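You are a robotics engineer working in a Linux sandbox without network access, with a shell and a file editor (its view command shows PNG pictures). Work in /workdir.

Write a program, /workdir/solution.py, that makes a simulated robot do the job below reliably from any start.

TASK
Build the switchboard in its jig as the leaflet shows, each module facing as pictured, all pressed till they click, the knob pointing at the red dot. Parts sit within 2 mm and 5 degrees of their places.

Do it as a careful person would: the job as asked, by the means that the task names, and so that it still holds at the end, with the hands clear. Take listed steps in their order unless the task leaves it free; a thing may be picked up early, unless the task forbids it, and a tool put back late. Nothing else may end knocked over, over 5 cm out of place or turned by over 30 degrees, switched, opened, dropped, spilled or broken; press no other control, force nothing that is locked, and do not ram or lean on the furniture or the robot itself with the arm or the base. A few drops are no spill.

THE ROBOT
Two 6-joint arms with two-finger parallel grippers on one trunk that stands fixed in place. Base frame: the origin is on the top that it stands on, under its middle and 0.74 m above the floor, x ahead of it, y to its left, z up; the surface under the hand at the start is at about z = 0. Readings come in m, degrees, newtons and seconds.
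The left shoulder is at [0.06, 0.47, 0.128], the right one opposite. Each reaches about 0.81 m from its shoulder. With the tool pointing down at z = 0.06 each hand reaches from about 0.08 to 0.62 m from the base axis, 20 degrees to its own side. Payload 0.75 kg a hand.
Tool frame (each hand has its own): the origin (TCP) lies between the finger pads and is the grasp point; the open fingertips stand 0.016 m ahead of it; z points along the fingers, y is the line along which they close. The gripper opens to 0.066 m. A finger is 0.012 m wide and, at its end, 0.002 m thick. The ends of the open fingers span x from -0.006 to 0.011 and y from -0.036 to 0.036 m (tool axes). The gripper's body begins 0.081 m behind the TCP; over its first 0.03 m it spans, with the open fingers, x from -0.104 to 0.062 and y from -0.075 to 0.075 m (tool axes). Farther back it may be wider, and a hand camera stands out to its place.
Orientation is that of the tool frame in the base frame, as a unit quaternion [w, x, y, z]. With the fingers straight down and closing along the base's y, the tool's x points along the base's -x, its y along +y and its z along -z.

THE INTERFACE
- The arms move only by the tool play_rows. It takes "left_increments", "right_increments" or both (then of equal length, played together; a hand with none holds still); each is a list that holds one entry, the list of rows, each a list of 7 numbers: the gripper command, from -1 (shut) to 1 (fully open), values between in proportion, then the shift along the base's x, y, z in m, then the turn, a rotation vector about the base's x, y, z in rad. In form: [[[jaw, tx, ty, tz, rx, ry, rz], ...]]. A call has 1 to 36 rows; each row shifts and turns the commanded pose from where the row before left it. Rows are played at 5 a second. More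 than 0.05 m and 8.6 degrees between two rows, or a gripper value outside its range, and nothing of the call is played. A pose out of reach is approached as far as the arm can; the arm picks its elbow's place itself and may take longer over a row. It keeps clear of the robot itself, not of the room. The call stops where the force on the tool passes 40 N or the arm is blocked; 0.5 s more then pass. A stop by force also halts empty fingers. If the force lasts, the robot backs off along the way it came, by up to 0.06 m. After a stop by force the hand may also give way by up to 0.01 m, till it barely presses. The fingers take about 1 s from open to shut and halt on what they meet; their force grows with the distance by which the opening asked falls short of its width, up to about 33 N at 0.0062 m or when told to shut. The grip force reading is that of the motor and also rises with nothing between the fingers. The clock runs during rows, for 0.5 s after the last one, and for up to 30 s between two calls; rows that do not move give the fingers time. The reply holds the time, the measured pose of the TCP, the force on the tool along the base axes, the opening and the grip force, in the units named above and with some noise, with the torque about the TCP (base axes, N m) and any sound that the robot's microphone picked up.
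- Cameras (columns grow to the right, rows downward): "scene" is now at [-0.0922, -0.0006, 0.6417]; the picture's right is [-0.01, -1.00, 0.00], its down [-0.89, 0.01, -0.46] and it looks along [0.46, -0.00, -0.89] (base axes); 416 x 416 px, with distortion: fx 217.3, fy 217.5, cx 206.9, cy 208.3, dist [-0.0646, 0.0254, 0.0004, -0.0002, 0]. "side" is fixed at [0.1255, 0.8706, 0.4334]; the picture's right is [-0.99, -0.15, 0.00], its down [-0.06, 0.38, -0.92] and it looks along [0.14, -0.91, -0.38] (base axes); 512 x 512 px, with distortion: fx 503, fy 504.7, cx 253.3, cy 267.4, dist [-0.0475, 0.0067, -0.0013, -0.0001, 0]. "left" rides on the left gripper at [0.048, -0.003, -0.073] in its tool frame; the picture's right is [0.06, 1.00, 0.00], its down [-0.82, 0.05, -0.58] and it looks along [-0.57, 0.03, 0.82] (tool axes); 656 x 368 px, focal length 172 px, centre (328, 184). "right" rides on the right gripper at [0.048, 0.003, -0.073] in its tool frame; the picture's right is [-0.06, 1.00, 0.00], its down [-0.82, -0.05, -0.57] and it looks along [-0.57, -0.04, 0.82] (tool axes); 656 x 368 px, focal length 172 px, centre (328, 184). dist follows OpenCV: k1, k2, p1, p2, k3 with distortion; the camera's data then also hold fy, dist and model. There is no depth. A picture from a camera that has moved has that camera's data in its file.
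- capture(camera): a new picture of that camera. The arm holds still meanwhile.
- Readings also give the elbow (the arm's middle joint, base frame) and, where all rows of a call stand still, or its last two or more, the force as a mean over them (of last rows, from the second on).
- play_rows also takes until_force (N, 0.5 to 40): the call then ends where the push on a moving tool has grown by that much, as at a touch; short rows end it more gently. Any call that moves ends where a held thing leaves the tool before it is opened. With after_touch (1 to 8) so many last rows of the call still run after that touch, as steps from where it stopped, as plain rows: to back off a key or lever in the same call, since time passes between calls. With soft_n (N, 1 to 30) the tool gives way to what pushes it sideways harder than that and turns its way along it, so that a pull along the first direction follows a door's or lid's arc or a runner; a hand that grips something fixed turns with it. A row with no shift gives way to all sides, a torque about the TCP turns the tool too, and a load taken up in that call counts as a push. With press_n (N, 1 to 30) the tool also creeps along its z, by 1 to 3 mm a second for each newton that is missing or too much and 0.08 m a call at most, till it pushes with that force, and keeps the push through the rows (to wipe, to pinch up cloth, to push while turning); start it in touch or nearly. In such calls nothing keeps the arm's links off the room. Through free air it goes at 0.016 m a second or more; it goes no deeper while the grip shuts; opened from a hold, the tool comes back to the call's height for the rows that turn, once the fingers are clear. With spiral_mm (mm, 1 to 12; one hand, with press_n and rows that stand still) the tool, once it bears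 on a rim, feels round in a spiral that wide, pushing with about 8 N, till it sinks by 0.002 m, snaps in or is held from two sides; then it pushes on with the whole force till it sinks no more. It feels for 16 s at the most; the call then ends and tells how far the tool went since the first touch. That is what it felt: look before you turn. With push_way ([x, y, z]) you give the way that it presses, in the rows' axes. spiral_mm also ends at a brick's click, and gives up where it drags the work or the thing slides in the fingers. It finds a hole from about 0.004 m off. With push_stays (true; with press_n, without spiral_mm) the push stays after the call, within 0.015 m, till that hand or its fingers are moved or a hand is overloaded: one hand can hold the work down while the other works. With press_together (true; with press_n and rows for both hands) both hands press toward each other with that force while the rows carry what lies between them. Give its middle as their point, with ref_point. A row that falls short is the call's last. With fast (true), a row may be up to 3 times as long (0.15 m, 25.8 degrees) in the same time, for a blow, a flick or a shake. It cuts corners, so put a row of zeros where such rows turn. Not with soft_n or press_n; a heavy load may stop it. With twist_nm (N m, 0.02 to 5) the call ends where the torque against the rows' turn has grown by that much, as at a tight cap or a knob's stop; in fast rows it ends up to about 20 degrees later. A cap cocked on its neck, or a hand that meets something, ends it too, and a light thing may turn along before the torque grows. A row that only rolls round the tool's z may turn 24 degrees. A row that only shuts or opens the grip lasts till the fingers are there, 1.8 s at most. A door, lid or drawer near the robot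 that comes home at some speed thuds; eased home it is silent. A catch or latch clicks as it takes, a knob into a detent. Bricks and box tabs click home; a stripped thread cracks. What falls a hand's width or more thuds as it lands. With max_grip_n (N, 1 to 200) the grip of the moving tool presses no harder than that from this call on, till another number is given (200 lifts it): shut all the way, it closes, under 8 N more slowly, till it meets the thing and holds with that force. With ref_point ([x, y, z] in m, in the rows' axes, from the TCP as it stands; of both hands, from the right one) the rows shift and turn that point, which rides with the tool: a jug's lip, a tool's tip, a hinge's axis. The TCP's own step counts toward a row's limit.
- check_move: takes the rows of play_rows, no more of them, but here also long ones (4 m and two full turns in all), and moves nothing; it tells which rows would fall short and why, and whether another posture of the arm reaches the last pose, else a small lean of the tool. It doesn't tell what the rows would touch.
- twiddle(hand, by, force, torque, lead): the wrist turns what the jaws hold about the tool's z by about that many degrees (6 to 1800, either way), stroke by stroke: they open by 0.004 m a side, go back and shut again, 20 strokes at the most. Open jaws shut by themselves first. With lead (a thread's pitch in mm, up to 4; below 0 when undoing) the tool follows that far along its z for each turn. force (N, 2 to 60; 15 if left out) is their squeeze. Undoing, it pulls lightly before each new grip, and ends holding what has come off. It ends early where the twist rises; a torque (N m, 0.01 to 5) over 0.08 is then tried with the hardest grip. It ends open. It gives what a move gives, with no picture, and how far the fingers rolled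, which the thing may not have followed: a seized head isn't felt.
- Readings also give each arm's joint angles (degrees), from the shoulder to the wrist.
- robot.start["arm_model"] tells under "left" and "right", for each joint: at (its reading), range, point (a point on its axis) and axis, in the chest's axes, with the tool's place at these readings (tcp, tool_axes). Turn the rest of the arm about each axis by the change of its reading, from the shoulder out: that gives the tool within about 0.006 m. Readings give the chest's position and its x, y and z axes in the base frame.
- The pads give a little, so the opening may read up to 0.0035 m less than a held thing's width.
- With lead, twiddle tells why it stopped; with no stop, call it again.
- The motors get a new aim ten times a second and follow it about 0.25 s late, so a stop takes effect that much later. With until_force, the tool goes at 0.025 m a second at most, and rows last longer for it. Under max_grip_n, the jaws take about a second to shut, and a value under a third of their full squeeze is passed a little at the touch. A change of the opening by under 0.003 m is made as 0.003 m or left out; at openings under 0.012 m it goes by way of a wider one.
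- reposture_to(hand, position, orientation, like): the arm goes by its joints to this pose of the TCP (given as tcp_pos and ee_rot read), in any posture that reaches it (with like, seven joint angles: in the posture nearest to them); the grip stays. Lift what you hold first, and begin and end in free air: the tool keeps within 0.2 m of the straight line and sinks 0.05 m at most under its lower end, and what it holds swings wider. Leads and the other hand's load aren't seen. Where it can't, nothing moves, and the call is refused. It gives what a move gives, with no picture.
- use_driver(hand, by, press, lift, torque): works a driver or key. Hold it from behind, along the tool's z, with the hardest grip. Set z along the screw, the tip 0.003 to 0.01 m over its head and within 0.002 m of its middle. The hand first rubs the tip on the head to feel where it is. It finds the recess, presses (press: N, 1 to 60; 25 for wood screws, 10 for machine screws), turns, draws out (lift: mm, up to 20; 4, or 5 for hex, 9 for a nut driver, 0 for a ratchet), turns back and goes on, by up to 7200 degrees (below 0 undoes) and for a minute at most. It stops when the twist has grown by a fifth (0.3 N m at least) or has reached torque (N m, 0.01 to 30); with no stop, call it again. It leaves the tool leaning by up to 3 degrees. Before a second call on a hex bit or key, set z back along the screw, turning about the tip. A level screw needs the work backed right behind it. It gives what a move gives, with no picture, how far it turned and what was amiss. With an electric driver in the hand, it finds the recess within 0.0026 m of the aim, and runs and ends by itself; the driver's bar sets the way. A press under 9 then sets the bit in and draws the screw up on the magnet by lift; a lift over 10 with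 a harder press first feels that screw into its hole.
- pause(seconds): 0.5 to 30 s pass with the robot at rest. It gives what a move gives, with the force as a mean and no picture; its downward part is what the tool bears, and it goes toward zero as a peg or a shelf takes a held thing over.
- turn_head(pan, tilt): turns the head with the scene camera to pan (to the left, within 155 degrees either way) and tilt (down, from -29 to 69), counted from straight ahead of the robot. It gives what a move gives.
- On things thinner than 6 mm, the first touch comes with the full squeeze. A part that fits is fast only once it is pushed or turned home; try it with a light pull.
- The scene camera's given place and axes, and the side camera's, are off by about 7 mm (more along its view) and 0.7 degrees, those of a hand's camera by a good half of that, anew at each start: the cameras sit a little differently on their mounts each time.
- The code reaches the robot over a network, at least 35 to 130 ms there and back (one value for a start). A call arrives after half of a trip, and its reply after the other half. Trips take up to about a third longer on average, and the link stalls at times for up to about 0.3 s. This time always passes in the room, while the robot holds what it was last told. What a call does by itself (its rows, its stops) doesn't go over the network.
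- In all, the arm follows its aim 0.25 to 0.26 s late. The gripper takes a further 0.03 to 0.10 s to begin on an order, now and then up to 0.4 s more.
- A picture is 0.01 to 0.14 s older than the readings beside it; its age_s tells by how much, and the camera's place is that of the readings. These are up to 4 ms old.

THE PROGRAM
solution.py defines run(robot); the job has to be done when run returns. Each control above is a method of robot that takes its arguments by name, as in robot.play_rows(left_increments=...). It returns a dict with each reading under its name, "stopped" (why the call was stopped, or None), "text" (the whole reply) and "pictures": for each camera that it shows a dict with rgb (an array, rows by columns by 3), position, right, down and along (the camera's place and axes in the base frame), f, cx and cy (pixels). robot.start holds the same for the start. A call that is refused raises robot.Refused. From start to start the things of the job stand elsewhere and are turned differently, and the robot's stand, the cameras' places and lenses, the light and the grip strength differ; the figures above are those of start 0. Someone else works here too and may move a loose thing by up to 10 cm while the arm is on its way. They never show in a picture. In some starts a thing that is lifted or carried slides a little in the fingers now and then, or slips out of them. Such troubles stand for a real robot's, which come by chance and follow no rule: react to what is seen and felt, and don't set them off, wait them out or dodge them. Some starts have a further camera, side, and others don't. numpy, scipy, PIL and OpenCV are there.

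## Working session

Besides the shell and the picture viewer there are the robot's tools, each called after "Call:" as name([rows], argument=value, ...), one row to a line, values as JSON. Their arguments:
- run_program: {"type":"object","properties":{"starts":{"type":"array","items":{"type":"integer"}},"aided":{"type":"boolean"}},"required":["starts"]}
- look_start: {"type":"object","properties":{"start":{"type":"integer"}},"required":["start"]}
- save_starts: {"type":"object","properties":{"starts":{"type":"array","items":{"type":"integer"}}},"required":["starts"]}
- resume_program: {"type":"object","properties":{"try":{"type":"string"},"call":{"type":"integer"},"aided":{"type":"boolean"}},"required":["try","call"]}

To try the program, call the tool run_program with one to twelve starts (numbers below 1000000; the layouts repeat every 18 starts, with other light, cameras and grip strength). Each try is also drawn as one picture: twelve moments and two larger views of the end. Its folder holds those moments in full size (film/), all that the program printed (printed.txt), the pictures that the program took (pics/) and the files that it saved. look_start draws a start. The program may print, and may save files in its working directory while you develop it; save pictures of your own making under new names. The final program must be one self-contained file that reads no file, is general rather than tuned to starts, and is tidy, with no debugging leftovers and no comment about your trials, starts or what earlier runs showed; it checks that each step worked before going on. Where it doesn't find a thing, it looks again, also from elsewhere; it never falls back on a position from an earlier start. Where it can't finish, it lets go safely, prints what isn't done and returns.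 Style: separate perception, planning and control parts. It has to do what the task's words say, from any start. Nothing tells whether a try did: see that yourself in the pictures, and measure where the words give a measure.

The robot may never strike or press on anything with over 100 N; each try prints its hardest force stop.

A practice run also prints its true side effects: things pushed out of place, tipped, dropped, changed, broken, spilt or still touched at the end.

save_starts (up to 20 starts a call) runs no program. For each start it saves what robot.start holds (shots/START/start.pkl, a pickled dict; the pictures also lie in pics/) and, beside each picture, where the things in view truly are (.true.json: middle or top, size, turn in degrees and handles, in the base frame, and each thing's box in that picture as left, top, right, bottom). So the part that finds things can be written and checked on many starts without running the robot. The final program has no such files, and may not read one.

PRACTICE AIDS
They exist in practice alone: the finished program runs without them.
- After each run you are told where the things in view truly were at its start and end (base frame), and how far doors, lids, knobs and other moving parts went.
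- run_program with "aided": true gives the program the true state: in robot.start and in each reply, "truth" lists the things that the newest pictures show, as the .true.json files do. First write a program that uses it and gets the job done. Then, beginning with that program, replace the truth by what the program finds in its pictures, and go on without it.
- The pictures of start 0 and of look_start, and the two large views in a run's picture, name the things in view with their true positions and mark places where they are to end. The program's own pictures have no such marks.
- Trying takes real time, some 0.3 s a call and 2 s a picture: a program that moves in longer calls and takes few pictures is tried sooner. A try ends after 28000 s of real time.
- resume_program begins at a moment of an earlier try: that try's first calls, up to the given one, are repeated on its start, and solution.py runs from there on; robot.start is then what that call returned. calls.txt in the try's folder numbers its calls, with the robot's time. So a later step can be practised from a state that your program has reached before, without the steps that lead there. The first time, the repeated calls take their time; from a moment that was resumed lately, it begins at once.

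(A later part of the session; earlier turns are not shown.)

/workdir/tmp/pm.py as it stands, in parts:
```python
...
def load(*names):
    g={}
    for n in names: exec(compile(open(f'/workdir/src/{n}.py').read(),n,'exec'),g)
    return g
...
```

```bash
cd /workdir; cat src/c_parts.py; cat src/d_vision.py
```

```text
# ======================================================================================
# The parts, in mm, each standing on z = 0 and facing +y as in the leaflet
# ======================================================================================

PITCH, SLOT_DEPTH, DIVIDER = 23.0, 42.3, 2.65
GRID_SIZE, PLATE_SIZE, PLATE_WINDOW = (208.0, 73.5, 10.0), (218.0, 86.0, 9.0), (185.0, 46.7)
JIG_SIZE, RAIL_TOP, STOP_TOP = (269.0, 115.2, 8.0), 28.2, 34.3
BODY_HEIGHT, MODULE_HEIGHT, MODULE_LENGTH, NARROW, WIDE = 18.2, 30.0, 45.0, 22.2, 45.2
KNOB_WIDTH, KNOB_HEIGHT, SHAFT_TOP = 25.0, 13.5, 38.0
FINGER_TIP, FINGER_MIDDLE = 16.0, 3.4


def frame_prisms(size, window, paint):
    zs = (0, size[2])
    return ([box(span(size[0]), (s * window[1] / 2, s * size[1] / 2), zs, paint) for s in (1, -1)]
            + [box((s * window[0] / 2, s * size[0] / 2), span(window[1]), zs, paint) for s in (1, -1)])


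def grid_prisms():
    dividers = [box(np.add(span(DIVIDER), k * PITCH), span(SLOT_DEPTH), (0, GRID_SIZE[2]), "grey")
                for k in (-3, -2, -1, 0, 2)]
    return frame_prisms(GRID_SIZE, (8 * PITCH - DIVIDER, SLOT_DEPTH), "grey") + dividers


def jig_prisms():
    prisms = [box(span(JIG_SIZE[0]), span(JIG_SIZE[1]), (0, JIG_SIZE[2]), "wood", 1.2)]
    for s in (1, -1):
        prisms.append(box(span(230), (s * 23.5, s * 48.0), (JIG_SIZE[2], RAIL_TOP), "wood", 1.2))
        for t in (1, -1):
            prisms.append(box((t * 104.6, t * 115.7), (s * 24, s * 47.7), (RAIL_TOP, STOP_TOP), "blue", 2))
            prisms.append(box((t * 85.1, t * 104.6), (s * 37.3, s * 47.7), (RAIL_TOP, STOP_TOP), "blue", 2))
    return prisms


def module_prisms(width):
    return [box(span(width), span(MODULE_LENGTH), (BODY_HEIGHT, MODULE_HEIGHT), "white", 0.3),
            box(span(width - 3), span(41.3), (0, BODY_HEIGHT), "dark", 0.3)]


def printed_dot(centre, diameter, paint):
    return disc(centre, diameter, (MODULE_HEIGHT, MODULE_HEIGHT + 0.1), paint)


def make_shapes():
    paddle = pose((0, 0, 32.6 * MM), turn(X * 3.9 * DEG))
    scale = [printed_dot((-17.5 * np.sin(k * np.pi / 3), 17.5 * np.cos(k * np.pi / 3)), 1.2 + 0.5 * k, "dark")
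             for k in range(2, 6)]
    return {
        "jig": Shape(jig_prisms(), 3.0),
        "grid": Shape(grid_prisms(), 3.0),
        "plate": Shape(frame_prisms(PLATE_SIZE, PLATE_WINDOW, "cream"), 3.0),
        "pilot": Shape(module_prisms(NARROW) + [box(span(14), span(27.8), (30, 32.2), "red", 0.3)], 1.5),
        "rocker": Shape(module_prisms(NARROW) + [
            box(span(16.5), span(38.6), (-4, 0), "white", 0.3, paddle),
            box(span(10), (11.4, 17.7), (0, 0.1), "red", 0, paddle)], 1.5),
        "regulator": Shape(module_prisms(WIDE) + scale + [
            disc((0, 0), 5.6, (MODULE_HEIGHT, SHAFT_TOP), "dark", 12),
            printed_dot((0, 17.5), 4.5, "red")], 1.5),
        "outlet": Shape(module_prisms(WIDE) + [
            printed_dot((0, 12), 8, "dark"),
            printed_dot((9.6, -9.2), 5.6, "dark"), printed_dot((-9.6, -9.2), 5.6, "dark")], 1.5),
        "knob": Shape([disc((0, 0), KNOB_WIDTH, (0, KNOB_HEIGHT), "dark", 32, 0.8),
                       box(span(2.6), (1.0, 11.6), (KNOB_HEIGHT, KNOB_HEIGHT + 0.4), "white")], 1.0),
    }


def finger_prisms(opening):
    """The wedges of both fingers in the tool frame."""
    half = opening / 2 / MM
    return [Prism(rectangle((-16.6, 16.0), (s * (half + 4.2), s * (half + 21.2))),
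                  rectangle((-1.5, 8.3), (s * half, s * (half + 1.7))), (-25, FINGER_TIP), "finger")
            for s in (1, -1)]


def knuckle_prisms(opening):
    """The thick roots of the fingers, which fill much of a hand camera's picture."""
    half = opening / 2 / MM
    return [Prism(rectangle((-30, 25), (s * (half + 6), s * (half + 70))),
                  rectangle((-16.6, 19), (s * (half + 3), s * (half + 70))), (-66, -22), "finger")
            for s in (1, -1)]


SHAPES = make_shapes()
# ======================================================================================
# Perception: cameras and the fitting of shapes to the edges in a picture
# ======================================================================================

class View:
    """A picture with the pose (x right, y down, z along) and the lens of its camera."""

    def __init__(self, picture, frame=None):
        self.rgb = np.asarray(picture["rgb"], np.float32)
        axes = np.array([picture["right"], picture["down"], picture["along"]], float).T
        stated = pose(picture["position"], Rotation.from_matrix(axes).as_matrix())
        self.frame = stated if frame is None else frame
        self.focal = np.array([picture["f"], picture.get("fy", picture["f"])], float)
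        self.middle = np.array([picture["cx"], picture["cy"]], float) - 0.5
        self.distortion = np.array(picture.get("dist", np.zeros(5)), float)
        self.hidden = np.zeros(self.rgb.shape[:2], np.uint8)

    @property
    def eye(self):
        return self.frame[:3, 3]

    def project(self, points):
        local = (np.asarray(points) - self.eye) @ self.frame[:3, :3]
        flat = local[..., :2] / np.maximum(local[..., 2:], 1e-4)
        if self.distortion.any():
            k1, k2, p1, p2, k3 = self.distortion
            x, y = flat[..., 0], flat[..., 1]
            r2 = np.minimum(x * x + y * y, 4.0)
            gain = 1 + r2 * (k1 + r2 * (k2 + r2 * k3))
            flat = np.stack([x * gain + 2 * p1 * x * y + p2 * (r2 + 2 * x * x),
                             y * gain + 2 * p2 * x * y + p1 * (r2 + 2 * y * y)], axis=-1)
        return flat * self.focal + self.middle

    def rays(self, pixels):
        flat = (np.asarray(pixels, float).reshape(-1, 2) - self.middle) / self.focal
        if self.distortion.any():
            flat = cv2.undistortPoints(flat[:, None], np.eye(3), self.distortion)[:, 0]
        return unit(np.c_[flat, np.ones(len(flat))]) @ self.frame[:3, :3].T

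    def sample(self, pixels, image=None):
        """Colours at an array of pixel positions whose last axis is (column, row)."""
        image = self.rgb if image is None else image
        where = pixels.reshape(len(pixels), -1, 2).astype(np.float32)
        values = cv2.remap(image, where, None, cv2.INTER_LINEAR, borderMode=cv2.BORDER_REPLICATE)
        return values.reshape(pixels.shape[:-1] + image.shape[2:])

    def shows(self, pixels, margin=2):
        """Which pixel positions lie in the picture and are not hidden by the fingers."""
        rows, columns = self.hidden.shape
        u, v = np.round(pixels[..., 0]), np.round(pixels[..., 1])
        inside = (u >= margin) & (u < columns - margin) & (v >= margin) & (v < rows - margin)
        u, v = np.clip(u, 0, columns - 1).astype(int), np.clip(v, 0, rows - 1).astype(int)
        return inside & (self.hidden[v, u] == 0)


def shade(normal_z):
    """How bright a face looks under light from above, by the upward part of its normal."""
    return 0.58 + 0.42 * np.clip(normal_z, -0.3, 1)


def trace(view, things, pixels):
    """Distance, paint and expected colour of what the things, or else the table, show there."""
    rays = view.rays(pixels)
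    distance = np.full(len(rays), np.inf)
    paint, upward = np.full(len(rays), PAINT_INDEX["table"]), np.ones(len(rays))
    for shape, frame in things:
        reach, face = shape.cast(carry(inverse(frame), view.eye), rays @ frame[:3, :3])
        nearer = reach < distance
        distance[nearer] = reach[nearer]
        paint[nearer] = shape.face_paint[face[nearer]]
        upward[nearer] = shape.normals[face[nearer]] @ frame[2, :3]
    return distance, paint, PAINT_COLOURS[paint] * shade(upward)[:, None]


class Outline:
    """The edge samples of a shape that a view should show as clean steps in colour."""

    def __init__(self, view, shape, frame, others=(), least_contrast=20.0):
        points, facing = shape.edge_points(carry(inverse(frame), view.eye))
        pixels = view.project(carry(frame, points))
        index = np.flatnonzero(facing & view.shows(pixels))
        self.index, self.points, self.tangents = index, points[index], shape.tangents[index]
        self.contrast = np.zeros((len(index), 3))
        if len(index) == 0:
            return
        pixels, across = self.in_picture(view, frame)
        offsets = np.array([-1.8, -0.7, 0.0, 0.7, 1.8]) * (1 + 0.0)
        probes = pixels[:, None] + offsets[:, None] * across[:, None]
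        distance, _, colour = trace(view, [(shape, frame), *others], probes)
        colour = colour.reshape(len(index), len(offsets), 3)
        own = np.linalg.norm(carry(frame, self.points) - view.eye, axis=1)
        in_sight = distance.reshape(len(index), -1)[:, 2] > own - 1.0 * MM - 2 * shape.fillets[index, 0]
        self.contrast = colour[:, -1] - colour[:, 0]
        step = np.linalg.norm(self.contrast, axis=1)
        mixed = (np.linalg.norm(colour[:, 0] - colour[:, 1], axis=1)
                 + np.linalg.norm(colour[:, 3] - colour[:, 4], axis=1))
        keep = in_sight & (step > least_contrast) & (mixed < 0.6 * step)
        keep &= view.shows(probes).all(axis=1)
        self.index, self.points = self.index[keep], self.points[keep]
        self.tangents, self.contrast = self.tangents[keep], self.contrast[keep]

    def __len__(self):
        return len(self.points)

    def in_picture(self, view, frame):
        """The samples' pixel positions and the directions across their edges."""
        pixels = view.project(carry(frame, self.points))
        along = unit(view.project(carry(frame, self.points + 0.2 * MM * self.tangents)) - pixels)
        return pixels, np.c_[-along[:, 1], along[:, 0]]

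    def search(self, view, frame, reach):
        """How far across each sample the picture's matching edge lies, and how clear it is."""
        pixels, across = self.in_picture(view, frame)
        steps = np.arange(-reach - 1.5, reach + 1.51, 0.5)
        along = np.c_[across[:, 1], -across[:, 0]]
        line = pixels[:, None] + steps[:, None] * across[:, None]
        colours = sum(view.sample(line + side * along[:, None]) for side in (-1, 0, 1)) / 3
        change = colours[:, 4:] + colours[:, 3:-1] - colours[:, 1:-3] - colours[:, :-4]
        steps = steps[2:-2]
        matching = np.sum(change * unit(self.contrast)[:, None], axis=2)
        response = np.maximum(matching, 0) ** 2 / (np.linalg.norm(change, axis=2) + 1e-6)
        response *= view.shows(line[:, 2:-2], margin=0)
        is_peak = (response[:, 1:-1] >= response[:, :-2]) & (response[:, 1:-1] > response[:, 2:])
        expected = np.linalg.norm(self.contrast, axis=1)
        clarity = response[:, 1:-1] / (response[:, 1:-1] + 0.3 * expected[:, None] + 4)
        merit = is_peak * clarity * np.exp(-0.5 * (steps[1:-1] / reach) ** 2)
        best, rows = merit.argmax(axis=1), np.arange(len(pixels))
        before, at, after = (response[rows, best + k] for k in range(3))
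        fraction = 0.5 * (before - after) / np.minimum(before - 2 * at + after, -1e-6)
        offset = steps[best + 1] + 0.5 * np.clip(fraction, -0.5, 0.5)
        return offset, np.where(merit[rows, best] > 0, clarity[rows, best], 0.0)

    def slopes(self, view, frame):
        """How each sample moves across its edge, in pixels, with a shift and turn of the shape."""
        pixels, across = self.in_picture(view, frame)
        world = carry(frame, self.points)
        by_shift = np.stack([np.sum((view.project(world + 1e-5 * axis) - pixels) * across, axis=1)
                             for axis in np.eye(3)], axis=1) / 1e-5
        return np.c_[by_shift, np.cross(world - frame[:3, 3], by_shift)]


class Fit:
    """A fitted pose, its information matrix and the share of the outline that agrees with it."""

    def __init__(self, frame, information=np.zeros((6, 6)), agreement=0.0, count=0):
        self.frame, self.information, self.agreement, self.count = frame, information, agreement, count


def fit_edges(view, shape, guess, doubt, others=(), reaches=(8, 5, 3, 2)):
    """Moves the shape from the guess, within its doubt (a covariance), onto the picture's edges."""
    frame, prior = guess, np.linalg.inv(doubt)
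    fit = Fit(guess)
    for reach in reaches:
        outline = Outline(view, shape, frame, others)
        if len(outline) < 8:
            return Fit(guess)
        for _ in range(2):
            offset, clarity = outline.search(view, frame, reach)
            slopes = outline.slopes(view, frame)
            back, step = difference(guess, frame), np.zeros(6)
            worth = clarity ** 2 / 0.4 ** 2 * min(1.0, 60 / len(outline))
            for scale in np.geomspace(reach, max(0.5, reach / 4), 5):
                weight = worth / (1 + ((offset - slopes @ step) / scale) ** 2) ** 2
                information = slopes.T @ (weight[:, None] * slopes)
                step = np.linalg.solve(information + prior, slopes.T @ (weight * offset) + prior @ back)
            frame = moved(frame, step)
        agrees = (np.abs(offset - slopes @ step) < 0.9) & (clarity > 0.35)
        fit = Fit(frame, information, float(agrees.mean()), len(outline))
    return fit


def spread(shift, tilt, yaw=None, height=None):
    """The covariance of a pose from its standard deviations."""
    yaw, height = tilt if yaw is None else yaw, shift if height is None else height
    return np.diag(np.square([shift, shift, height, tilt, tilt, yaw]))


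def hide_fingers(view, tool, opening):
    """Marks the pixels behind the fingers of the hand that carries the camera."""
    for prism in finger_prisms(opening) + knuckle_prisms(opening):
        corners = np.clip(view.project(carry(tool, prism.corners)), -5000, 5000)
        cv2.fillConvexPoly(view.hidden, cv2.convexHull(np.round(corners).astype(np.int32)), 1)
    view.hidden = cv2.dilate(view.hidden, np.ones((5, 5), np.uint8))


def find_mount(picture, stated_mount, opening):
    """Where a hand camera truly sits in its tool frame, judged by the outline of the fingers."""
    view = View(picture, stated_mount)
    fingers = Shape(finger_prisms(opening), 1.5)
    fingers.keep_edges(fingers.points[:, 2] > np.where(fingers.points[:, 0] < 0, -22, -12) * MM)
    fits = [fit_edges(view, fingers, pose((x * MM, y * MM, 0)), spread(6 * MM, 0.15 * DEG), reaches=(10, 7, 4, 2))
            for x in (0, -4, 4) for y in (0, -4, 4)]
    best = max(fits, key=lambda fit: fit.agreement)
    return inverse(best.frame) @ stated_mount, best.agreement
```

```bash
cd /workdir; cat tmp/kin.py; cat tmp/lib0.py; cat tmp/t4.py; cat tmp/mont.py; cat tmp/dump.py
```

```text
import numpy as np
from scipy.spatial.transform import Rotation as Rot
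def expm(w):
    t=np.linalg.norm(w)
    if t<1e-12: return np.eye(3)
    k=w/t; K=np.array([[0,-k[2],k[1]],[k[2],0,-k[0]],[-k[1],k[0],0]])
    return np.eye(3)+np.sin(t)*K+(1-np.cos(t))*K@K
class Kin:
    def __init__(s,start,side):
        m=start['arm_model'][side]; idx=[0,1,3,4,5,6]
        o=np.array(start['chest position'])
        s.q0=np.radians(m['at'])[idx]; s.ax=np.array(m['axis'])[idx]; s.ax/=np.linalg.norm(s.ax,axis=1)[:,None]
        s.pt=np.array(m['point'])[idx]+o; s.p0=np.array(m['tcp'])+o; s.R0=Rot.from_matrix(np.array(m['tool_axes']).T).as_matrix()
    def fk(s,q,jac=False):
        R=np.eye(3); t=np.zeros(3); A=[];P=[]
        for i in range(6):
            A.append(R@s.ax[i]); P.append(R@s.pt[i]+t)
            E=expm(s.ax[i]*(q[i]-s.q0[i])); t=t+R@(s.pt[i]-E@s.pt[i]); R=R@E
        p=R@s.p0+t; Rt=R@s.R0
        if not jac: return p,Rt
        A=np.array(A);P=np.array(P)
        return p,Rt,np.vstack([np.cross(A,p-P).T,A.T])
    def ik(s,p,R,q):
        q=np.array(q,float)
        for _ in range(30):
            pp,RR,J=s.fk(q,True); e=np.r_[p-pp,Rot.from_matrix(R@RR.T).as_rotvec()]
            q+=np.linalg.solve(J.T@J+1e-8*np.eye(6),J.T@e)
            if np.abs(e).max()<1e-7: break
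        return q
import numpy as np, cv2, json, pickle
from scipy.spatial.transform import Rotation as Rot
def q2R(q): return Rot.from_quat([q[1],q[2],q[3],q[0]]).as_matrix()
def R2q(R):
    q=Rot.from_matrix(R).as_quat(); return [float(q[3]),float(q[0]),float(q[1]),float(q[2])]
def rz(a): return Rot.from_euler('z',a,degrees=True).as_matrix()
def ry(a): return Rot.from_euler('y',a,degrees=True).as_matrix()
def rx(a): return Rot.from_euler('x',a,degrees=True).as_matrix()
DOWN=np.diag([-1.,1,-1])
LOG=[]
def save(): pickle.dump(LOG,open('log.pkl','wb'))
class Arm:
    def __init__(s,robot,side):
        s.r=robot; s.side=side; s.last=robot.start
        s.p=np.array(robot.start[side+'_tcp_pos']); s.R=q2R(robot.start[side+'_ee_rot']); s.jaw=1.
    def meas(s): return np.array(s.last[s.side+'_tcp_pos']), q2R(s.last[s.side+'_ee_rot'])
    def go(s,p,R=None,jaw=None,step=0.03,hold=1,quiet=False,**kw):
        R=s.R if R is None else R
        if jaw is not None: s.jaw=jaw
        d=np.array(p)-s.p; w=Rot.from_matrix(R@s.R.T).as_rotvec()
        n=int(max(1,np.ceil(np.linalg.norm(d)/step),np.ceil(np.degrees(np.linalg.norm(w))/8)))
        rows=[[s.jaw,*map(float,d/n),*map(float,w/n)]]*n+[[s.jaw,0,0,0,0,0,0]]*hold
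        for i in range(0,len(rows),36):
            s.last=s.r.play_rows(**{s.side+'_increments':[rows[i:i+36]]},**kw)
        s.p=np.array(p,float); s.R=R
        pm,Rm=s.meas()
        extra=[l for l in s.last['text'].split('\n') if not l.startswith(('left_','right_','clock','chest','head','left joints','right joints'))]
        if not quiet: print(s.side,'cmd',np.round(s.p,4),'err',np.round((pm-s.p)*1000,1),np.round(np.degrees(Rot.from_matrix(Rm@R.T).as_rotvec()),1),'F',s.last[s.side+'_force'],s.last['stopped'],extra)
        if np.linalg.norm(pm-s.p)>0.015: s.p,s.R=pm,Rm
        return s.last
    def snap(s,tag,cam=None):
        r=s.r.capture(camera=cam or s.side)
        LOG.append(dict(tag=tag,cam=cam or s.side,pic=r['pictures'][cam or s.side],state={k:v for k,v in s.last.items() if k!='pictures'},truth=r.get('truth')))
        return r
import sys,pickle,time; sys.path.insert(0,'tmp')
from pm import *
from kin import Kin
np.set_printoptions(precision=2,suppress=True,linewidth=200)
O=pickle.load(open('tmp/kobs.pkl','rb'))
def basis(K,q,T,which):
    p,R,J=K.fk(q,True); B=[];S=[]
    def add(c,s): B.append(c);S.append(s)
    for i in range(6): add(J[:,i],3*DEG)
    if 'b' in which:
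        for a in np.eye(3): add(np.r_[a,0,0,0],.01)
    if 't' in which:
        for a in np.eye(3): add(np.r_[R@a,0,0,0],.01)
    if 'r' in which:
        for a in np.eye(3): add(np.r_[0,0,0,R@a],2*DEG)
    if 'R' in which:
        for a in np.eye(3)[:2]: add(np.r_[np.cross(a,p-K.pt[1]),a],2*DEG)
    if 'g' in which:
        com=p-R[:,2]*0.1
        for i in (1,2,3,4): add(J[:,i]*(J[2,i]-np.cross(J[3:,i],R[:,2]*0.1)[2]),5*DEG)
    if 's' in which:
        for i in range(6): add(J[:,i]*(q[i]-K.q0[i]),.02)
    return np.array(B).T,np.array(S)
for which in ('','b','t','bt','btg','btgr','btgrR','btgs','btgrRs'):
  print('model',which)
  for (s,side),obs in O.items():
    K=Kin(pickle.load(open(f'shots/{s}/start.pkl','rb')),side)
    obs=[o for o in obs if o['ag']>.85]; tags=sorted({o['tag'] for o in obs})
    A=[];y=[];W=[]
    for o in obs:
        true=o['G']@inverse(o['rel']); d=difference(true,o['T']); B,S=basis(K,o['q'],o['T'],which)
        G=np.zeros((6,3*len(tags))); k=tags.index(o['tag'])*3
        G[0,k]=G[1,k+1]=1; G[:,k+2]=np.r_[np.cross(Z,true[:3,3]-o['G'][:3,3]),Z]
        A.append(np.c_[B,-G]); y.append(d); W.append(np.array([1/.0005]*3+[1/.003]*3)*(1 if o['tag'] in('jig','module grid','face plate') else .2))
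    A=np.vstack(A);y=np.concatenate(y);W=np.concatenate(W)
    pri=np.r_[S,np.concatenate([[.007,.007,.015] if t=='jig' else [.0005,.0005,.005] for t in tags])]
    x=np.linalg.solve(A.T@(A*W[:,None]**2)+np.diag(1/pri**2),A.T@(y*W**2)); r=(y-A@x).reshape(-1,6)[[o['tag'] in('jig','module grid','face plate') for o in obs]]
    rms=np.sqrt((r**2).mean(0))
    if which in('b','btg','btgrRs') or (s,side)==(0,'left'): print('  ',s,side,len(obs),(rms[:3]*1000),np.degrees(rms[3:]),'|',np.degrees(x[:6]).round(1),(x[6:12]*1000).round(1) if len(which)>1 else (x[6:9]*1000).round(1),np.degrees(x[12:16]).round(1) if which=='btg' else '')
import sys,cv2,numpy as np
# usage: mont.py out cols scale rot files...
out,cols,sc,rot=sys.argv[1],int(sys.argv[2]),float(sys.argv[3]),int(sys.argv[4])
ims=[]
for f in sys.argv[5:]:
    crop=None
    if '@' in f: f,c=f.split('@'); crop=list(map(int,c.split(',')))
    im=cv2.imread(f)
    if crop: im=im[crop[1]:crop[3],crop[0]:crop[2]]
    if rot&1: im=im[::-1,::-1]
    if rot&2: im=(255*(im/255.)**0.6).astype(np.uint8)
    im=cv2.resize(im,None,fx=sc,fy=sc,interpolation=cv2.INTER_CUBIC if sc>1 else cv2.INTER_AREA)
    cv2.putText(im,f.split('/')[-1][:-4],(3,14),0,0.5,(0,255,255),1)
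    ims.append(im)
h=max(i.shape[0] for i in ims); w=max(i.shape[1] for i in ims)
ims=[cv2.copyMakeBorder(i,0,h-i.shape[0],0,w-i.shape[1],0) for i in ims]
while len(ims)%cols: ims.append(np.zeros_like(ims[0]))
cv2.imwrite(out,np.vstack([np.hstack(ims[i:i+cols]) for i in range(0,len(ims),cols)]))
import pickle,sys,cv2,os
L=pickle.load(open(sys.argv[1],'rb')); os.makedirs(sys.argv[2],exist_ok=True)
for i,e in enumerate(L):
    cv2.imwrite(f"{sys.argv[2]}/{i:02d}.png",e['pic']['rgb'][:,:,::-1]); print(i,e['tag'],end='; ')
```

View /workdir/start0/pics/000_scene.png

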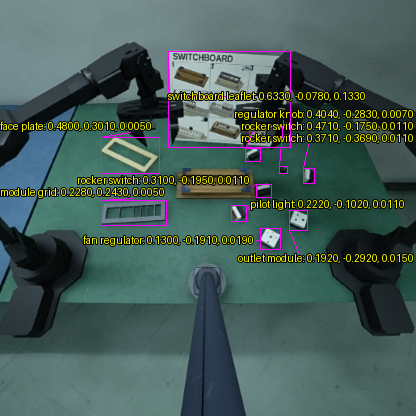

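Call:
look_start(start=14)

```text
clock: 0.0
left_tcp_pos: [0.3299, 0.1301, 0.2668]
left_ee_rot: [-0.004, 0.001, 1.0, 0.005]
left_force: [-0.6, 0.9, -1.1]
left_wrist_torque: [0.0, 0.0, 0.03]
left_grip_width: 0.0659
left_gripper_force: 0.0
left_joint angles: [51.5, 17.1, 0.0, 59.6, 0.0, 104.2, 51.4]
left_elbow: [0.1499, 0.356, 0.3972]
right_tcp_pos: [0.322, -0.1482, 0.2234]
right_ee_rot: [-0.005, 0.001, 1.0, -0.004]
right_force: [0.5, 0.1, 0.1]
right_wrist_torque: [0.01, 0.0, 0.02]
right_grip_width: 0.0659
right_gripper_force: 0.1
right_joint angles: [50.8, 11.5, 0.0, 76.0, 0.1, 93.3, 50.8]
right_elbow: [0.1349, -0.3791, 0.4101]
chest position: [0.0002, 0.0, 0.128]
chest axes: [[1.0, -0.0002, 0.0], [0.0002, 1.0, 0.0], [0.0, 0.0, 1.0]]
head pan, tilt: [-3.6, 65.8]
pictures: runs/007_start14/pics/000_scene.png, runs/007_start14/pics/000_right.png, runs/007_start14/pics/000_left.png, runs/007_start14/pics/000_side.png
```

```bash
cd /workdir; cat tmp/pm.py | head -150; python3 -c "
import pickle
s=pickle.load(open('shots/0/start.pkl','rb'))
print(s.keys()); import json; print(json.dumps(s['arm_model']))
print(s['text'])
"; cat shots/0/pics/000_scene.true.json | head -60
```

```text
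# parametric models for offline calibration
def load(*names):
    g={}
    for n in names: exec(compile(open(f'/workdir/src/{n}.py').read(),n,'exec'),g)
    return g
globals().update(load('a_head','b_shape','c_parts','d_vision'))
P=dict(gl=208,gw=74,gh=10,pitch=22.5,div=2.5,sw=42,
 pl=218,pw=86,ph=9,wl=181,ww=46,
 jl=260,jw=120,jh=8,rl=225,ri=24,ro=45,rh=30,bx=105,bxo=112,by=38,byo=44,bh=36,bi=24,bs=86,
 hw=22,hl=45,hz=20,top=30,bw=19,bl=41,ww2=45,bw2=41.5,hf=0.6,lw=14,ll=28,lh=32,rw=17,rl2=36,rt=5,rz=32)
def grid(p):
    e=np.array([-4,-3,-2,-1,0,2,4])*p['pitch']; d=p['div']/2; z=(0,p['gh'])
    pr=[box(span(p['gl']),(s*p['sw']/2,s*p['gw']/2),z,'grey') for s in (1,-1)]
    pr+=[box((s*(4*p['pitch']-d),s*p['gl']/2),span(p['sw']),z,'grey') for s in (1,-1)]
    pr+=[box((x-d,x+d),span(p['sw']),z,'grey') for x in e[1:-1]]
    return pr
def plate(p):
    z=(0,p['ph'])
    return [box(span(p['pl']),(s*p['ww']/2,s*p['pw']/2),z,'cream') for s in (1,-1)]+[box((s*p['wl']/2,s*p['pl']/2),span(p['ww']),z,'cream') for s in (1,-1)]
def jig(p):
    pr=[box(span(p['jl']),span(p['jw']),(0,p['jh']),'wood')]
    for s in (1,-1):
        pr.append(box(span(p['rl']),(s*p['ri'],s*p['ro']),(p['jh'],p['rh']),'wood'))
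        for t in (1,-1):
            pr.append(box((t*p['bx'],t*p['bxo']),(s*p['bi'],s*p['byo']),(p['rh'],p['bh']),'blue',1.5))
            pr.append(box((t*p['bs'],t*p['bx']),(s*p['by'],s*p['byo']),(p['rh'],p['bh']),'blue',1.5))
    return pr
def draw(view,things,sc=2,gamma=0.6):
    im=cv2.resize((255*(view.rgb/255)**gamma).astype(np.uint8),None,fx=sc,fy=sc,interpolation=cv2.INTER_CUBIC)
    for i,(sh,fr) in enumerate(things):
        o=Outline(view,sh,fr,[t for j,t in enumerate(things) if j!=i])
        if len(o)==0: continue
        px,_=o.in_picture(view,fr); off,cl=o.search(view,fr,2)
        for u,a,c in zip(px,off,cl):
            cv2.circle(im,tuple(np.round(((u+.5)*sc-.5)*8).astype(int)),8,(255,255,0) if abs(a)<.9 and c>.35 else (255,0,0),-1,cv2.LINE_AA,3)
    return im[:,:,::-1]
def dark_mask(view):
    g=cv2.GaussianBlur(view.rgb,(0,0),1.5); m=(g.max(2)<38).astype(np.uint8); m[:120]=0
    n,l=cv2.connectedComponents(m); keep=np.isin(l,[l[300,40],l[300,620],l[350,150],l[350,520]])&(l>0)
    m=np.maximum.accumulate(keep,axis=0)*1; m[:,275:385]=keep[:,275:385]
    view.hidden=cv2.dilate(m.astype(np.uint8),np.ones((7,7),np.uint8))
def pnp(v,X3,U):
    K=np.array([[v.focal[0],0,v.middle[0]],[0,v.focal[1],v.middle[1]],[0,0,1]])
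    ok,r,t=cv2.solvePnP(np.array(X3,float)*MM,np.array(U,float),K,None,flags=cv2.SOLVEPNP_SQPNP)
    return v.frame@pose(t.ravel(),turn(r.ravel()))
def nat(pts,ox,oy): return [(655-(x-ox)/1.4,239-(y-oy)/1.4) for x,y in pts]
def bundle(P,names,maker,obs,reaches=(6,4,3,2,2,2),sig=3.0,spacing=2.0,doubt=None):
    """obs: list of [view, frame, others]"""
    P0=dict(P); n=len(names)
    for reach in reaches:
        sh=Shape(maker(P),spacing); alt=[]
        for k in names:
            for h in (1e-3,-1e-3):
                s2=Shape(maker({**P,k:P[k]+h}),spacing)
                if len(s2.points)==len(sh.points): break
            alt.append((s2,h))
        rows=[];rs=[];ws=[]
        for i,o in enumerate(obs):
            v=o[0]; oth=o[2] if len(o)>2 else ()
            ol=Outline(v,sh,o[1],oth)
            if len(ol)==0: continue
            off,cl=ol.search(v,o[1],reach); px,ac=ol.in_picture(v,o[1])
            J=np.zeros((len(ol),n+6*len(obs))); J[:,n+6*i:n+6*i+6]=ol.slopes(v,o[1])
            eye=carry(inverse(o[1]),v.eye)
            for j,(s2,h) in enumerate(alt):
                J[:,j]=np.sum((v.project(carry(o[1],s2.edge_points(eye)[0][ol.index]))-px)*ac,1)/h
            rows.append(J);rs.append(off);ws.append(cl**2)
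        J=np.vstack(rows);r=np.concatenate(rs);w0=np.concatenate(ws); x=np.zeros(J.shape[1])
        pri=np.r_[np.full(n,1/sig**2),np.tile([1/.02**2]*3+[1/.2**2]*3 if doubt is None else doubt,len(obs))]
        for s in np.geomspace(reach,max(.5,reach/4),5):
            w=w0/(1+((r-J@x)/s)**2)**2; H=J.T@(w[:,None]*J)+np.diag(pri); x=np.linalg.solve(H,J.T@(w*r))
        for j,k in enumerate(names): P[k]+=x[j]
        for i,o in enumerate(obs): o[1]=moved(o[1],x[n+6*i:n+6*i+6])
    res=r-J@x; sd=np.sqrt(np.diag(np.linalg.inv(H)))[:n]*.5
    print('agree',np.mean((np.abs(res)<.9)&(w0>.12)).round(3),'rms',np.sqrt(np.sum(w*res**2)/w.sum()).round(3),' '.join(f'{k}={P[k]:.2f}({s:.2f})' for k,s in zip(names,sd)))
P.update(pitch=23,div=2.7,sw=42.2,wl=184.9,ww=46.6,gf=0.3,pf=0.6,bf=1.5,wf=0.5,jw=112,ri=23,ro=44,byo=43.5,bi=22,by=37.5)
def grid(p):
    e=np.array([-4,-3,-2,-1,0,2,4])*p['pitch']; d=p['div']/2; z=(0,p['gh']); f=p['gf']
    pr=[box(span(p['gl']),(s*p['sw']/2,s*p['gw']/2),z,'grey',f) for s in (1,-1)]
    pr+=[box((s*(4*p['pitch']-d),s*p['gl']/2),span(p['sw']),z,'grey',f) for s in (1,-1)]
    pr+=[box((x-d,x+d),span(p['sw']),z,'grey',f) for x in e[1:-1]]
    return pr
def plate(p):
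    z=(0,p['ph']);f=p['pf']
    return [box(span(p['pl']),(s*p['ww']/2,s*p['pw']/2),z,'cream',f) for s in (1,-1)]+[box((s*p['wl']/2,s*p['pl']/2),span(p['ww']),z,'cream',f) for s in (1,-1)]
def jig(p):
    pr=[box(span(p['jl']),span(p['jw']),(0,p['jh']),'wood',p['wf'])]
    for s in (1,-1):
        pr.append(box(span(p['rl']),(s*p['ri'],s*p['ro']),(p['jh'],p['rh']),'wood',p['wf']))
        for t in (1,-1):
            pr.append(box((t*p['bx'],t*p['bxo']),(s*p['bi'],s*p['byo']),(p['rh'],p['bh']),'blue',p['bf']))
            pr.append(box((t*p['bs'],t*p['bx']),(s*p['by'],s*p['byo']),(p['rh'],p['bh']),'blue',p['bf']))
    return pr
def show(T,yaw): print(np.round(T[:3,3]*1000,1),np.degrees(turn_vector(T[:3,:3]@turn(-Z*yaw*DEG))).round(2))
def sheet(ims,cols,out='tmp/a.png'):
    h=max(i.shape[0] for i in ims); w=max(i.shape[1] for i in ims)
    ims=[cv2.copyMakeBorder(np.ascontiguousarray(i),0,h-i.shape[0],0,w-i.shape[1],0) for i in ims]
    while len(ims)%cols: ims.append(np.zeros_like(ims[0]))
    cv2.imwrite(out,np.vstack([np.hstack(ims[i:i+cols]) for i in range(0,len(ims),cols)]))
P.update(gw=73.5,gf=0,pf=0,pitch=23.03,div=2.65,sw=42.3,wl=185,ww=46.7,jl=268,jw=115.6,jh=8,rl=230,ri=23.9,ro=47.8,rh=28.2,bx=104.6,bxo=115.3,by=37.4,byo=47.7,bh=34.7,bi=24,bs=85,bf=1.8,wf=0.4,
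 hw=22.4,bw=19.2,bl=41.3,ww2=45.4,bw2=42,hf=0.4,ph1=2,pz=31,kd=25,kh=13.5,kw=2.4,k0=1,k1=12,kf=0.8,sd=6,sh=38)
def core(p,wide):
    w,b=(p['ww2'],p['bw2']) if wide else (p['hw'],p['bw'])
    return [box(span(w),span(p['hl']),(p['hz'],p['top']),'white',p['hf']),box(span(b),span(p['bl']),(0,p['hz']),'dark',p['hf'])]
def pilot(p): return core(p,0)+[box(span(p['lw']),span(p['ll']),(p['top'],p['lh']),'red',p['hf'])]
P.update(mw=10,m0=11,m1=16,rz=32.2,sgn=1)
def rocker(p):
    F=pose((0,0,p['rz']*MM),turn(X*p['rt']*DEG))
    return core(p,0)+[box(span(p['rw']),span(p['rl2']),(-4,0),'white',p['hf'],F),box(span(p['mw']),(p['m0'],p['m1']),(0,0.1),'red',0,F)]
P.update(ey=11,ed=7.5,ox=9.5,oy=-9,od=5.5,dr=17.5,rd=4.4)
def outlet(p):
    z=(p['top'],p['top']+.1)
    return core(p,1)+[disc((0,p['ey']),p['ed'],z,'dark')]+[disc((s*p['ox'],p['oy']),p['od'],z,'dark') for s in (1,-1)]
def regulator(p):
    z=(p['top'],p['top']+.1)
    return core(p,1)+[disc((0,0),p['sd'],(p['top'],p['sh']),'dark',12),disc((0,p['dr']),p['rd'],z,'red')]
def knob(p):
    return [disc((0,0),p['kd'],(0,p['kh']),'dark',32,p['kf']),box(span(p['kw']),(p['k0'],p['k1']),(p['kh'],p['kh']+.4),'white')]
def lying(x,y,yaw,side):
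    R=turn(Z*yaw*DEG)@turn(Y*side*85*DEG)
    return pose(np.array([x,y,0.011])-R@np.array([0,0,.0165]),R)
def best_fit(v,sh,Ts,doubt,reaches=(10,8,5,3,2),r=0.008):
    return max((fit_edges(v,sh,shifted(T,[a,b,0]),doubt,reaches=reaches) for T in Ts for a in (-r,0,r) for b in (-r,0,r)),key=lambda f:f.agreement)
def q2R(q): return Rotation.from_quat([q[1],q[2],q[3],q[0]]).as_matrix()
def tool_of(state,side): return pose(state[side+'_tcp_pos'],q2R(state[side+'_ee_rot']))
P.update(fa=-3.4,fb=6,fz=16,fy=0,ft=1.5,fc=-18,fd=20,fy1=2,fT=16)
def fingers(p,w):
    h=w/2/MM
    return [Prism(rectangle((p['fc'],p['fd']),(s*(h+p['fy1']),s*(h+p['fy1']+p['fT']))),rectangle((p['fa'],p['fb']),(s*(h+p['fy']),s*(h+p['fy']+p['ft']))),(-25,p['fz']),'finger') for s in (1,-1)]
dict_keys(['stopped', 'text', 'clock', 'left_tcp_pos', 'left_ee_rot', 'left_force', 'left_wrist_torque', 'left_grip_width', 'left_gripper_force', 'left_joint angles', 'left_elbow', 'right_tcp_pos', 'right_ee_rot', 'right_force', 'right_wrist_torque', 'right_grip_width', 'right_gripper_force', 'right_joint angles', 'right_elbow', 'chest position', 'chest axes', 'head pan, tilt', 'pictures', 'arm_model'])
{"left": {"at": [51.8, 16.69, 0.0, 68.55, 0.01, 95.46, 51.7], "range": [[-175.0, 175.0], [-104.0, 70.0], [0.0, 0.0], [2.0, 178.0], [-175.0, 175.0], [-105.0, 126.0], [-175.0, 175.0]], "point": [[0.06, 0.47, -0.048], [0.06, 0.47, 0.0], [0.06, 0.47, 0.0], [0.1486, 0.3575, 0.2703], [0.2718, 0.2008, 0.2869], [0.3334, 0.1225, 0.2952], [0.3326, 0.1235, 0.1904]], "axis": [[0.0, 0.0, -1.0], [0.7859, 0.6184, 0.0], [0.0, 0.0, 0.0], [0.7859, 0.6184, 0.0], [-0.6162, 0.7832, -0.0829], [0.7859, 0.6183, -0.0002], [0.0077, -0.0096, 0.9999]], "slides": [false, false, false, false, false, false, false], "tcp": [0.3319, 0.1244, 0.0954], "tool_axes":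 [[-1.0, 0.001, 0.007], [0.0011, 1.0, 0.0096], [-0.007, 0.0096, -0.9999]]}, "right": {"at": [51.0, 12.09, 0.0, 75.34, 0.04, 93.42, 50.91], "range": [[-175.0, 175.0], [-104.0, 70.0], [0.0, 0.0], [2.0, 178.0], [-175.0, 175.0], [-105.0, 126.0], [-175.0, 175.0]], "point": [[0.06, -0.47, -0.048], [0.06, -0.47, 0.0], [0.06, -0.47, 0.0], [0.1362, -0.3759, 0.2809], [0.2619, -0.2206, 0.2899], [0.3248, -0.143, 0.2944], [0.3237, -0.1442, 0.1897]], "axis": [[0.0, 0.0, 1.0], [-0.7772, 0.6293, 0.0], [0.0, 0.0, 0.0], [-0.7772, 0.6293, 0.0], [0.6286, 0.7764, 0.045], [-0.7772, 0.6292, 0.0006], [-0.0098, -0.0111, -0.9999]], "slides": [false, false, false, false, false, false, false], "tcp": [0.3229, -0.1452, 0.0947], "tool_axes": [[-1.0, -0.0008, 0.009], [-0.0009, 0.9999, -0.0111], [-0.009, -0.0111, -0.9999]]}}
clock: 0.0
left_tcp_pos: [0.3319, 0.1244, 0.2234]
left_ee_rot: [-0.003, 0.0, 1.0, 0.004]
left_force: [-0.9, 0.2, 0.4]
left_wrist_torque: [-0.07, 0.01, 0.04]
left_grip_width: 0.0659
left_gripper_force: 0.0
left_joint angles: [51.8, 16.7, 0.0, 68.6, 0.0, 95.5, 51.7]
left_elbow: [0.1483, 0.358, 0.398]
right_tcp_pos: [0.3228, -0.145, 0.2228]
right_ee_rot: [-0.004, -0.001, 1.0, -0.005]
right_force: [0.0, -1.1, -0.2]
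right_wrist_torque: [0.01, -0.01, 0.01]
right_grip_width: 0.0659
right_gripper_force: 0.0
right_joint angles: [51.0, 12.1, 0.0, 75.3, 0.0, 93.4, 50.9]
right_elbow: [0.136, -0.3758, 0.4091]
chest position: [-0.0001, -0.0, 0.1282]
chest axes: [[1.0, 0.0004, 0.0], [-0.0004, 1.0, 0.0], [0.0, 0.0, 1.0]]
head pan, tilt: [-0.5, 62.3]
{"time_s": 0.0, "things": [{"name": "module grid", "centre": [0.228, 0.243, 0.005], "size": [0.208, 0.074, 0.01], "yaw": 94.0, "tilt": 0, "foot_top_z": [0.0, 0.01], "box": [101, 200, 166, 225]}, {"name": "pilot light", "centre": [0.222, -0.102, 0.011], "size": [0.022, 0.045, 0.032], "yaw": -67.0, "tilt": 85, "foot_top_z": [-0.002, 0.023], "box": [231, 205, 246, 221]}, {"name": "rocker switch", "centre": [0.31, -0.195, 0.011], "size": [0.022, 0.045, 0.034], "yaw": -166.0, "tilt": 85, "foot_top_z": [-0.002, 0.023], "box": [256, 184, 271, 197]}, {"name": "rocker switch", "centre": [0.371, -0.369, 0.011], "size": [0.022, 0.045, 0.034], "yaw": -105.0, "tilt": 85, "foot_top_z": [-0.002, 0.023], "box": [303, 168, 314, 183]}, {"name": "rocker switch", "centre": [0.471, -0.175, 0.011], "size": [0.022, 0.045, 0.034], "yaw": -147.0, "tilt": 85, "foot_top_z": [-0.002, 0.023], "box": [245, 148, 260, 161]}, {"name": "fan regulator", "centre": [0.13, -0.191, 0.019], "size": [0.045, 0.045, 0.038], "yaw": 57.0, "tilt": 0, "foot_top_z": [0.0, 0.038], "box": [260, 228, 280, 249]}, {"name": "outlet module", "centre": [0.192, -0.292, 0.015], "size": [0.045, 0.045, 0.03], "yaw": 153.0, "tilt": 0, "foot_top_z": [0.0, 0.03], "box": [289, 210, 307, 230]}, {"name": "regulator knob", "centre": [0.404, -0.283, 0.007], "size": [0.025, 0.025, 0.014], "yaw": -153.0, "tilt": 0, "foot_top_z": [0.0, 0.014], "box": [279, 166, 287, 173]}, {"name": "face plate", "centre": [0.48, 0.301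, 0.005], "size": [0.218, 0.086, 0.009], "yaw": -120.0, "tilt": 0, "foot_top_z": [0.0, 0.009], "box": [101, 137, 159, 173]}, {"name": "switchboard leaflet", "centre": [0.633, -0.078, 0.133], "size": [0.42, 0.193, 0.265], "yaw": -95.0, "tilt": 0, "foot_top_z": [0.0, 0.265], "box": [168, 51, 290, 147]}]}
```

```bash
cd /workdir; python3 tmp/mont.py tmp/a.png 2 1.5 0 runs/007_start14/pics/000_scene.png runs/007_start14/pics/000_side.png; python3 - <<'E'
import json,glob
for s in range(18):
    T={}
    for f in sorted(glob.glob(f'shots/{s}/pics/*.true.json')):
        for t in json.load(open(f))['things']:
            T[(t['name'],tuple(t['centre']))]=t
    print(s,' | '.join(f"{t['name'].split()[0][:4]}{'' if t['name'].split()[0]!='regulator' else 'K'} {t['centre'][0]:.2f},{t['centre'][1]:.2f},{t['yaw']:.0f}{'L' if t['tilt']>40 else ''}" for t in T.values()))
E
```

```text
0 modu 0.23,0.24,94 | pilo 0.22,-0.10,-67L | rock 0.31,-0.20,-166L | rock 0.37,-0.37,-105L | rock 0.47,-0.17,-147L | fan 0.13,-0.19,57 | outl 0.19,-0.29,153 | reguK 0.40,-0.28,-153 | face 0.48,0.30,-120 | swit 0.63,-0.08,-95
1 modu 0.20,0.24,167 | pilo 0.45,-0.03,-74L | rock 0.17,-0.07,-167L | rock 0.18,-0.32,-54L | rock 0.34,-0.17,-36L | fan 0.27,-0.40,167 | outl 0.33,-0.26,-13 | reguK 0.41,-0.18,56 | face 0.44,0.16,84 | swit 0.62,0.03,-86
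2 modu 0.07,0.17,154 | pilo 0.27,-0.39,-140L | rock 0.08,-0.11,6L | rock 0.19,-0.29,-50L | rock 0.29,-0.23,91L | fan 0.36,-0.27,-118 | outl 0.21,-0.14,-109 | reguK 0.36,0.07,76 | face 0.42,0.39,-73 | swit 0.52,0.01,-89
3 modu 0.20,0.30,-65 | pilo 0.12,-0.30,2L | rock 0.37,-0.26,-89L | rock 0.22,-0.41,94L | rock 0.21,-0.22,-56L | fan 0.39,-0.53,-63 | outl 0.44,-0.31,-18 | reguK 0.43,-0.19,59 | face 0.55,0.26,4 | swit 0.62,-0.14,-95
4 modu 0.14,0.24,-19 | pilo 0.14,-0.21,-85L | rock 0.29,-0.17,-114L | rock 0.34,-0.44,135L | rock 0.42,-0.03,82L | fan 0.21,0.01,76 | outl 0.37,-0.27,111 | reguK 0.45,-0.15,-162 | face 0.41,0.34,59 | swit 0.65,0.09,-85
5 modu 0.10,0.23,-168 | pilo 0.21,0.08,-172L | rock 0.17,-0.05,-122L | rock 0.24,-0.38,9L | rock 0.23,-0.10,-166L | fan 0.35,-0.29,-108 | outl 0.39,-0.13,-83 | reguK 0.32,-0.09,-91 | face 0.40,0.23,98 | swit 0.60,-0.00,-98
6 modu 0.23,0.40,-132 | pilo 0.03,-0.12,-174L | rock 0.13,-0.08,111L | rock 0.19,-0.18,-10L | rock 0.29,-0.16,21L | fan 0.40,-0.06,-171 | outl 0.34,-0.28,-165 | reguK 0.39,-0.17,109 | face 0.46,0.34,-6 | swit 0.58,-0.00,-99
7 modu 0.17,0.20,-129 | pilo 0.38,-0.43,-154L | rock 0.17,-0.07,14L | rock 0.01,-0.33,-99L | rock 0.20,-0.18,111L | fan 0.21,-0.35,-54 | outl 0.31,-0.34,9 | reguK 0.38,-0.19,84 | face 0.47,0.24,-54 | swit 0.59,-0.17,-93
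8 modu 0.09,0.16,89 | pilo 0.13,-0.07,-176L | rock 0.05,-0.14,-25L | rock 0.27,-0.36,90L | rock 0.34,-0.21,-113L | fan 0.42,-0.35,161 | outl 0.18,-0.37,7 | reguK 0.42,-0.28,-131 | face 0.37,0.30,135 | swit 0.56,-0.09,-88
9 modu 0.16,0.19,77 | pilo 0.48,-0.11,-93L | rock 0.22,-0.16,78L | rock 0.16,-0.30,64L | rock 0.34,-0.18,94L | fan 0.35,-0.29,-69 | outl 0.45,-0.29,-87 | reguK 0.41,-0.17,67 | face 0.38,0.41,-107 | swit 0.65,0.04,-93
10 modu 0.15,0.08,79 | pilo 0.28,-0.34,148L | rock 0.22,-0.20,132L | rock 0.13,-0.34,54L | rock 0.32,-0.17,98L | fan 0.48,-0.33,-92 | outl 0.40,-0.24,-117 | reguK 0.49,-0.26,142 | face 0.47,0.42,-50 | swit 0.64,-0.05,-94
11 modu 0.14,0.19,-166 | pilo 0.15,-0.01,-124L | rock 0.18,-0.26,-68L | rock 0.29,-0.33,-157L | rock 0.28,-0.19,13L | fan 0.35,-0.48,-8 | outl 0.38,-0.28,97 | reguK 0.41,0.01,-169 | face 0.35,0.39,10 | swit 0.55,-0.03,-89
12 modu 0.11,0.27,139 | pilo 0.18,-0.20,-101L | rock 0.14,-0.13,-56L | rock 0.23,-0.42,58 | rock 0.42,-0.14,77L | fan 0.34,-0.38,-140 | outl 0.38,-0.23,-35 | reguK 0.44,-0.01,178 | face 0.35,0.33,-128 | swit 0.62,-0.10,-88
13 modu 0.15,0.26,149 | pilo 0.46,-0.23,115L | rock 0.23,-0.26,-33L | rock 0.32,-0.44,136L | rock 0.46,-0.10,103L | fan 0.29,-0.53,-26 | outl 0.34,-0.32,-82 | reguK 0.47,-0.38,-23 | face 0.50,0.20,-88 | swit 0.61,-0.17,-88
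14 modu 0.39,-0.21,-15 | pilo 0.22,0.35,116L | rock 0.29,0.13,56L | rock 0.26,0.23,177L | rock 0.18,0.15,171L | fan -0.01,0.16,-142 | outl 0.13,0.22,-81 | reguK 0.05,0.29,-57 | face 0.13,-0.27,163
15 modu 0.14,0.10,2 | pilo 0.49,-0.36,-117L | rock 0.17,-0.09,23L | rock 0.20,-0.42,-134L | rock 0.23,-0.22,-152L | fan 0.47,-0.48,-137 | outl 0.35,-0.37,6 | reguK 0.44,-0.19,167 | face 0.25,0.33,177 | swit 0.67,-0.16,-86
16 modu 0.10,0.17,-76 | pilo 0.11,-0.15,12L | rock 0.14,-0.08,17L | rock 0.06,-0.30,104 | rock 0.21,-0.16,-133L | fan 0.26,-0.29,90 | outl 0.37,-0.17,-122 | reguK 0.37,-0.02,-163 | face 0.27,0.31,-96 | swit 0.52,0.15,-86
17 modu 0.15,0.30,-8 | pilo 0.24,-0.22,4L | rock 0.23,-0.04,150L | rock 0.21,-0.38,-88L | rock 0.26,-0.14,177L | fan 0.41,-0.36,123 | outl 0.39,-0.25,-84 | reguK 0.33,-0.14,-175 | face 0.40,0.40,-90 | swit 0.58,-0.07,-98
```

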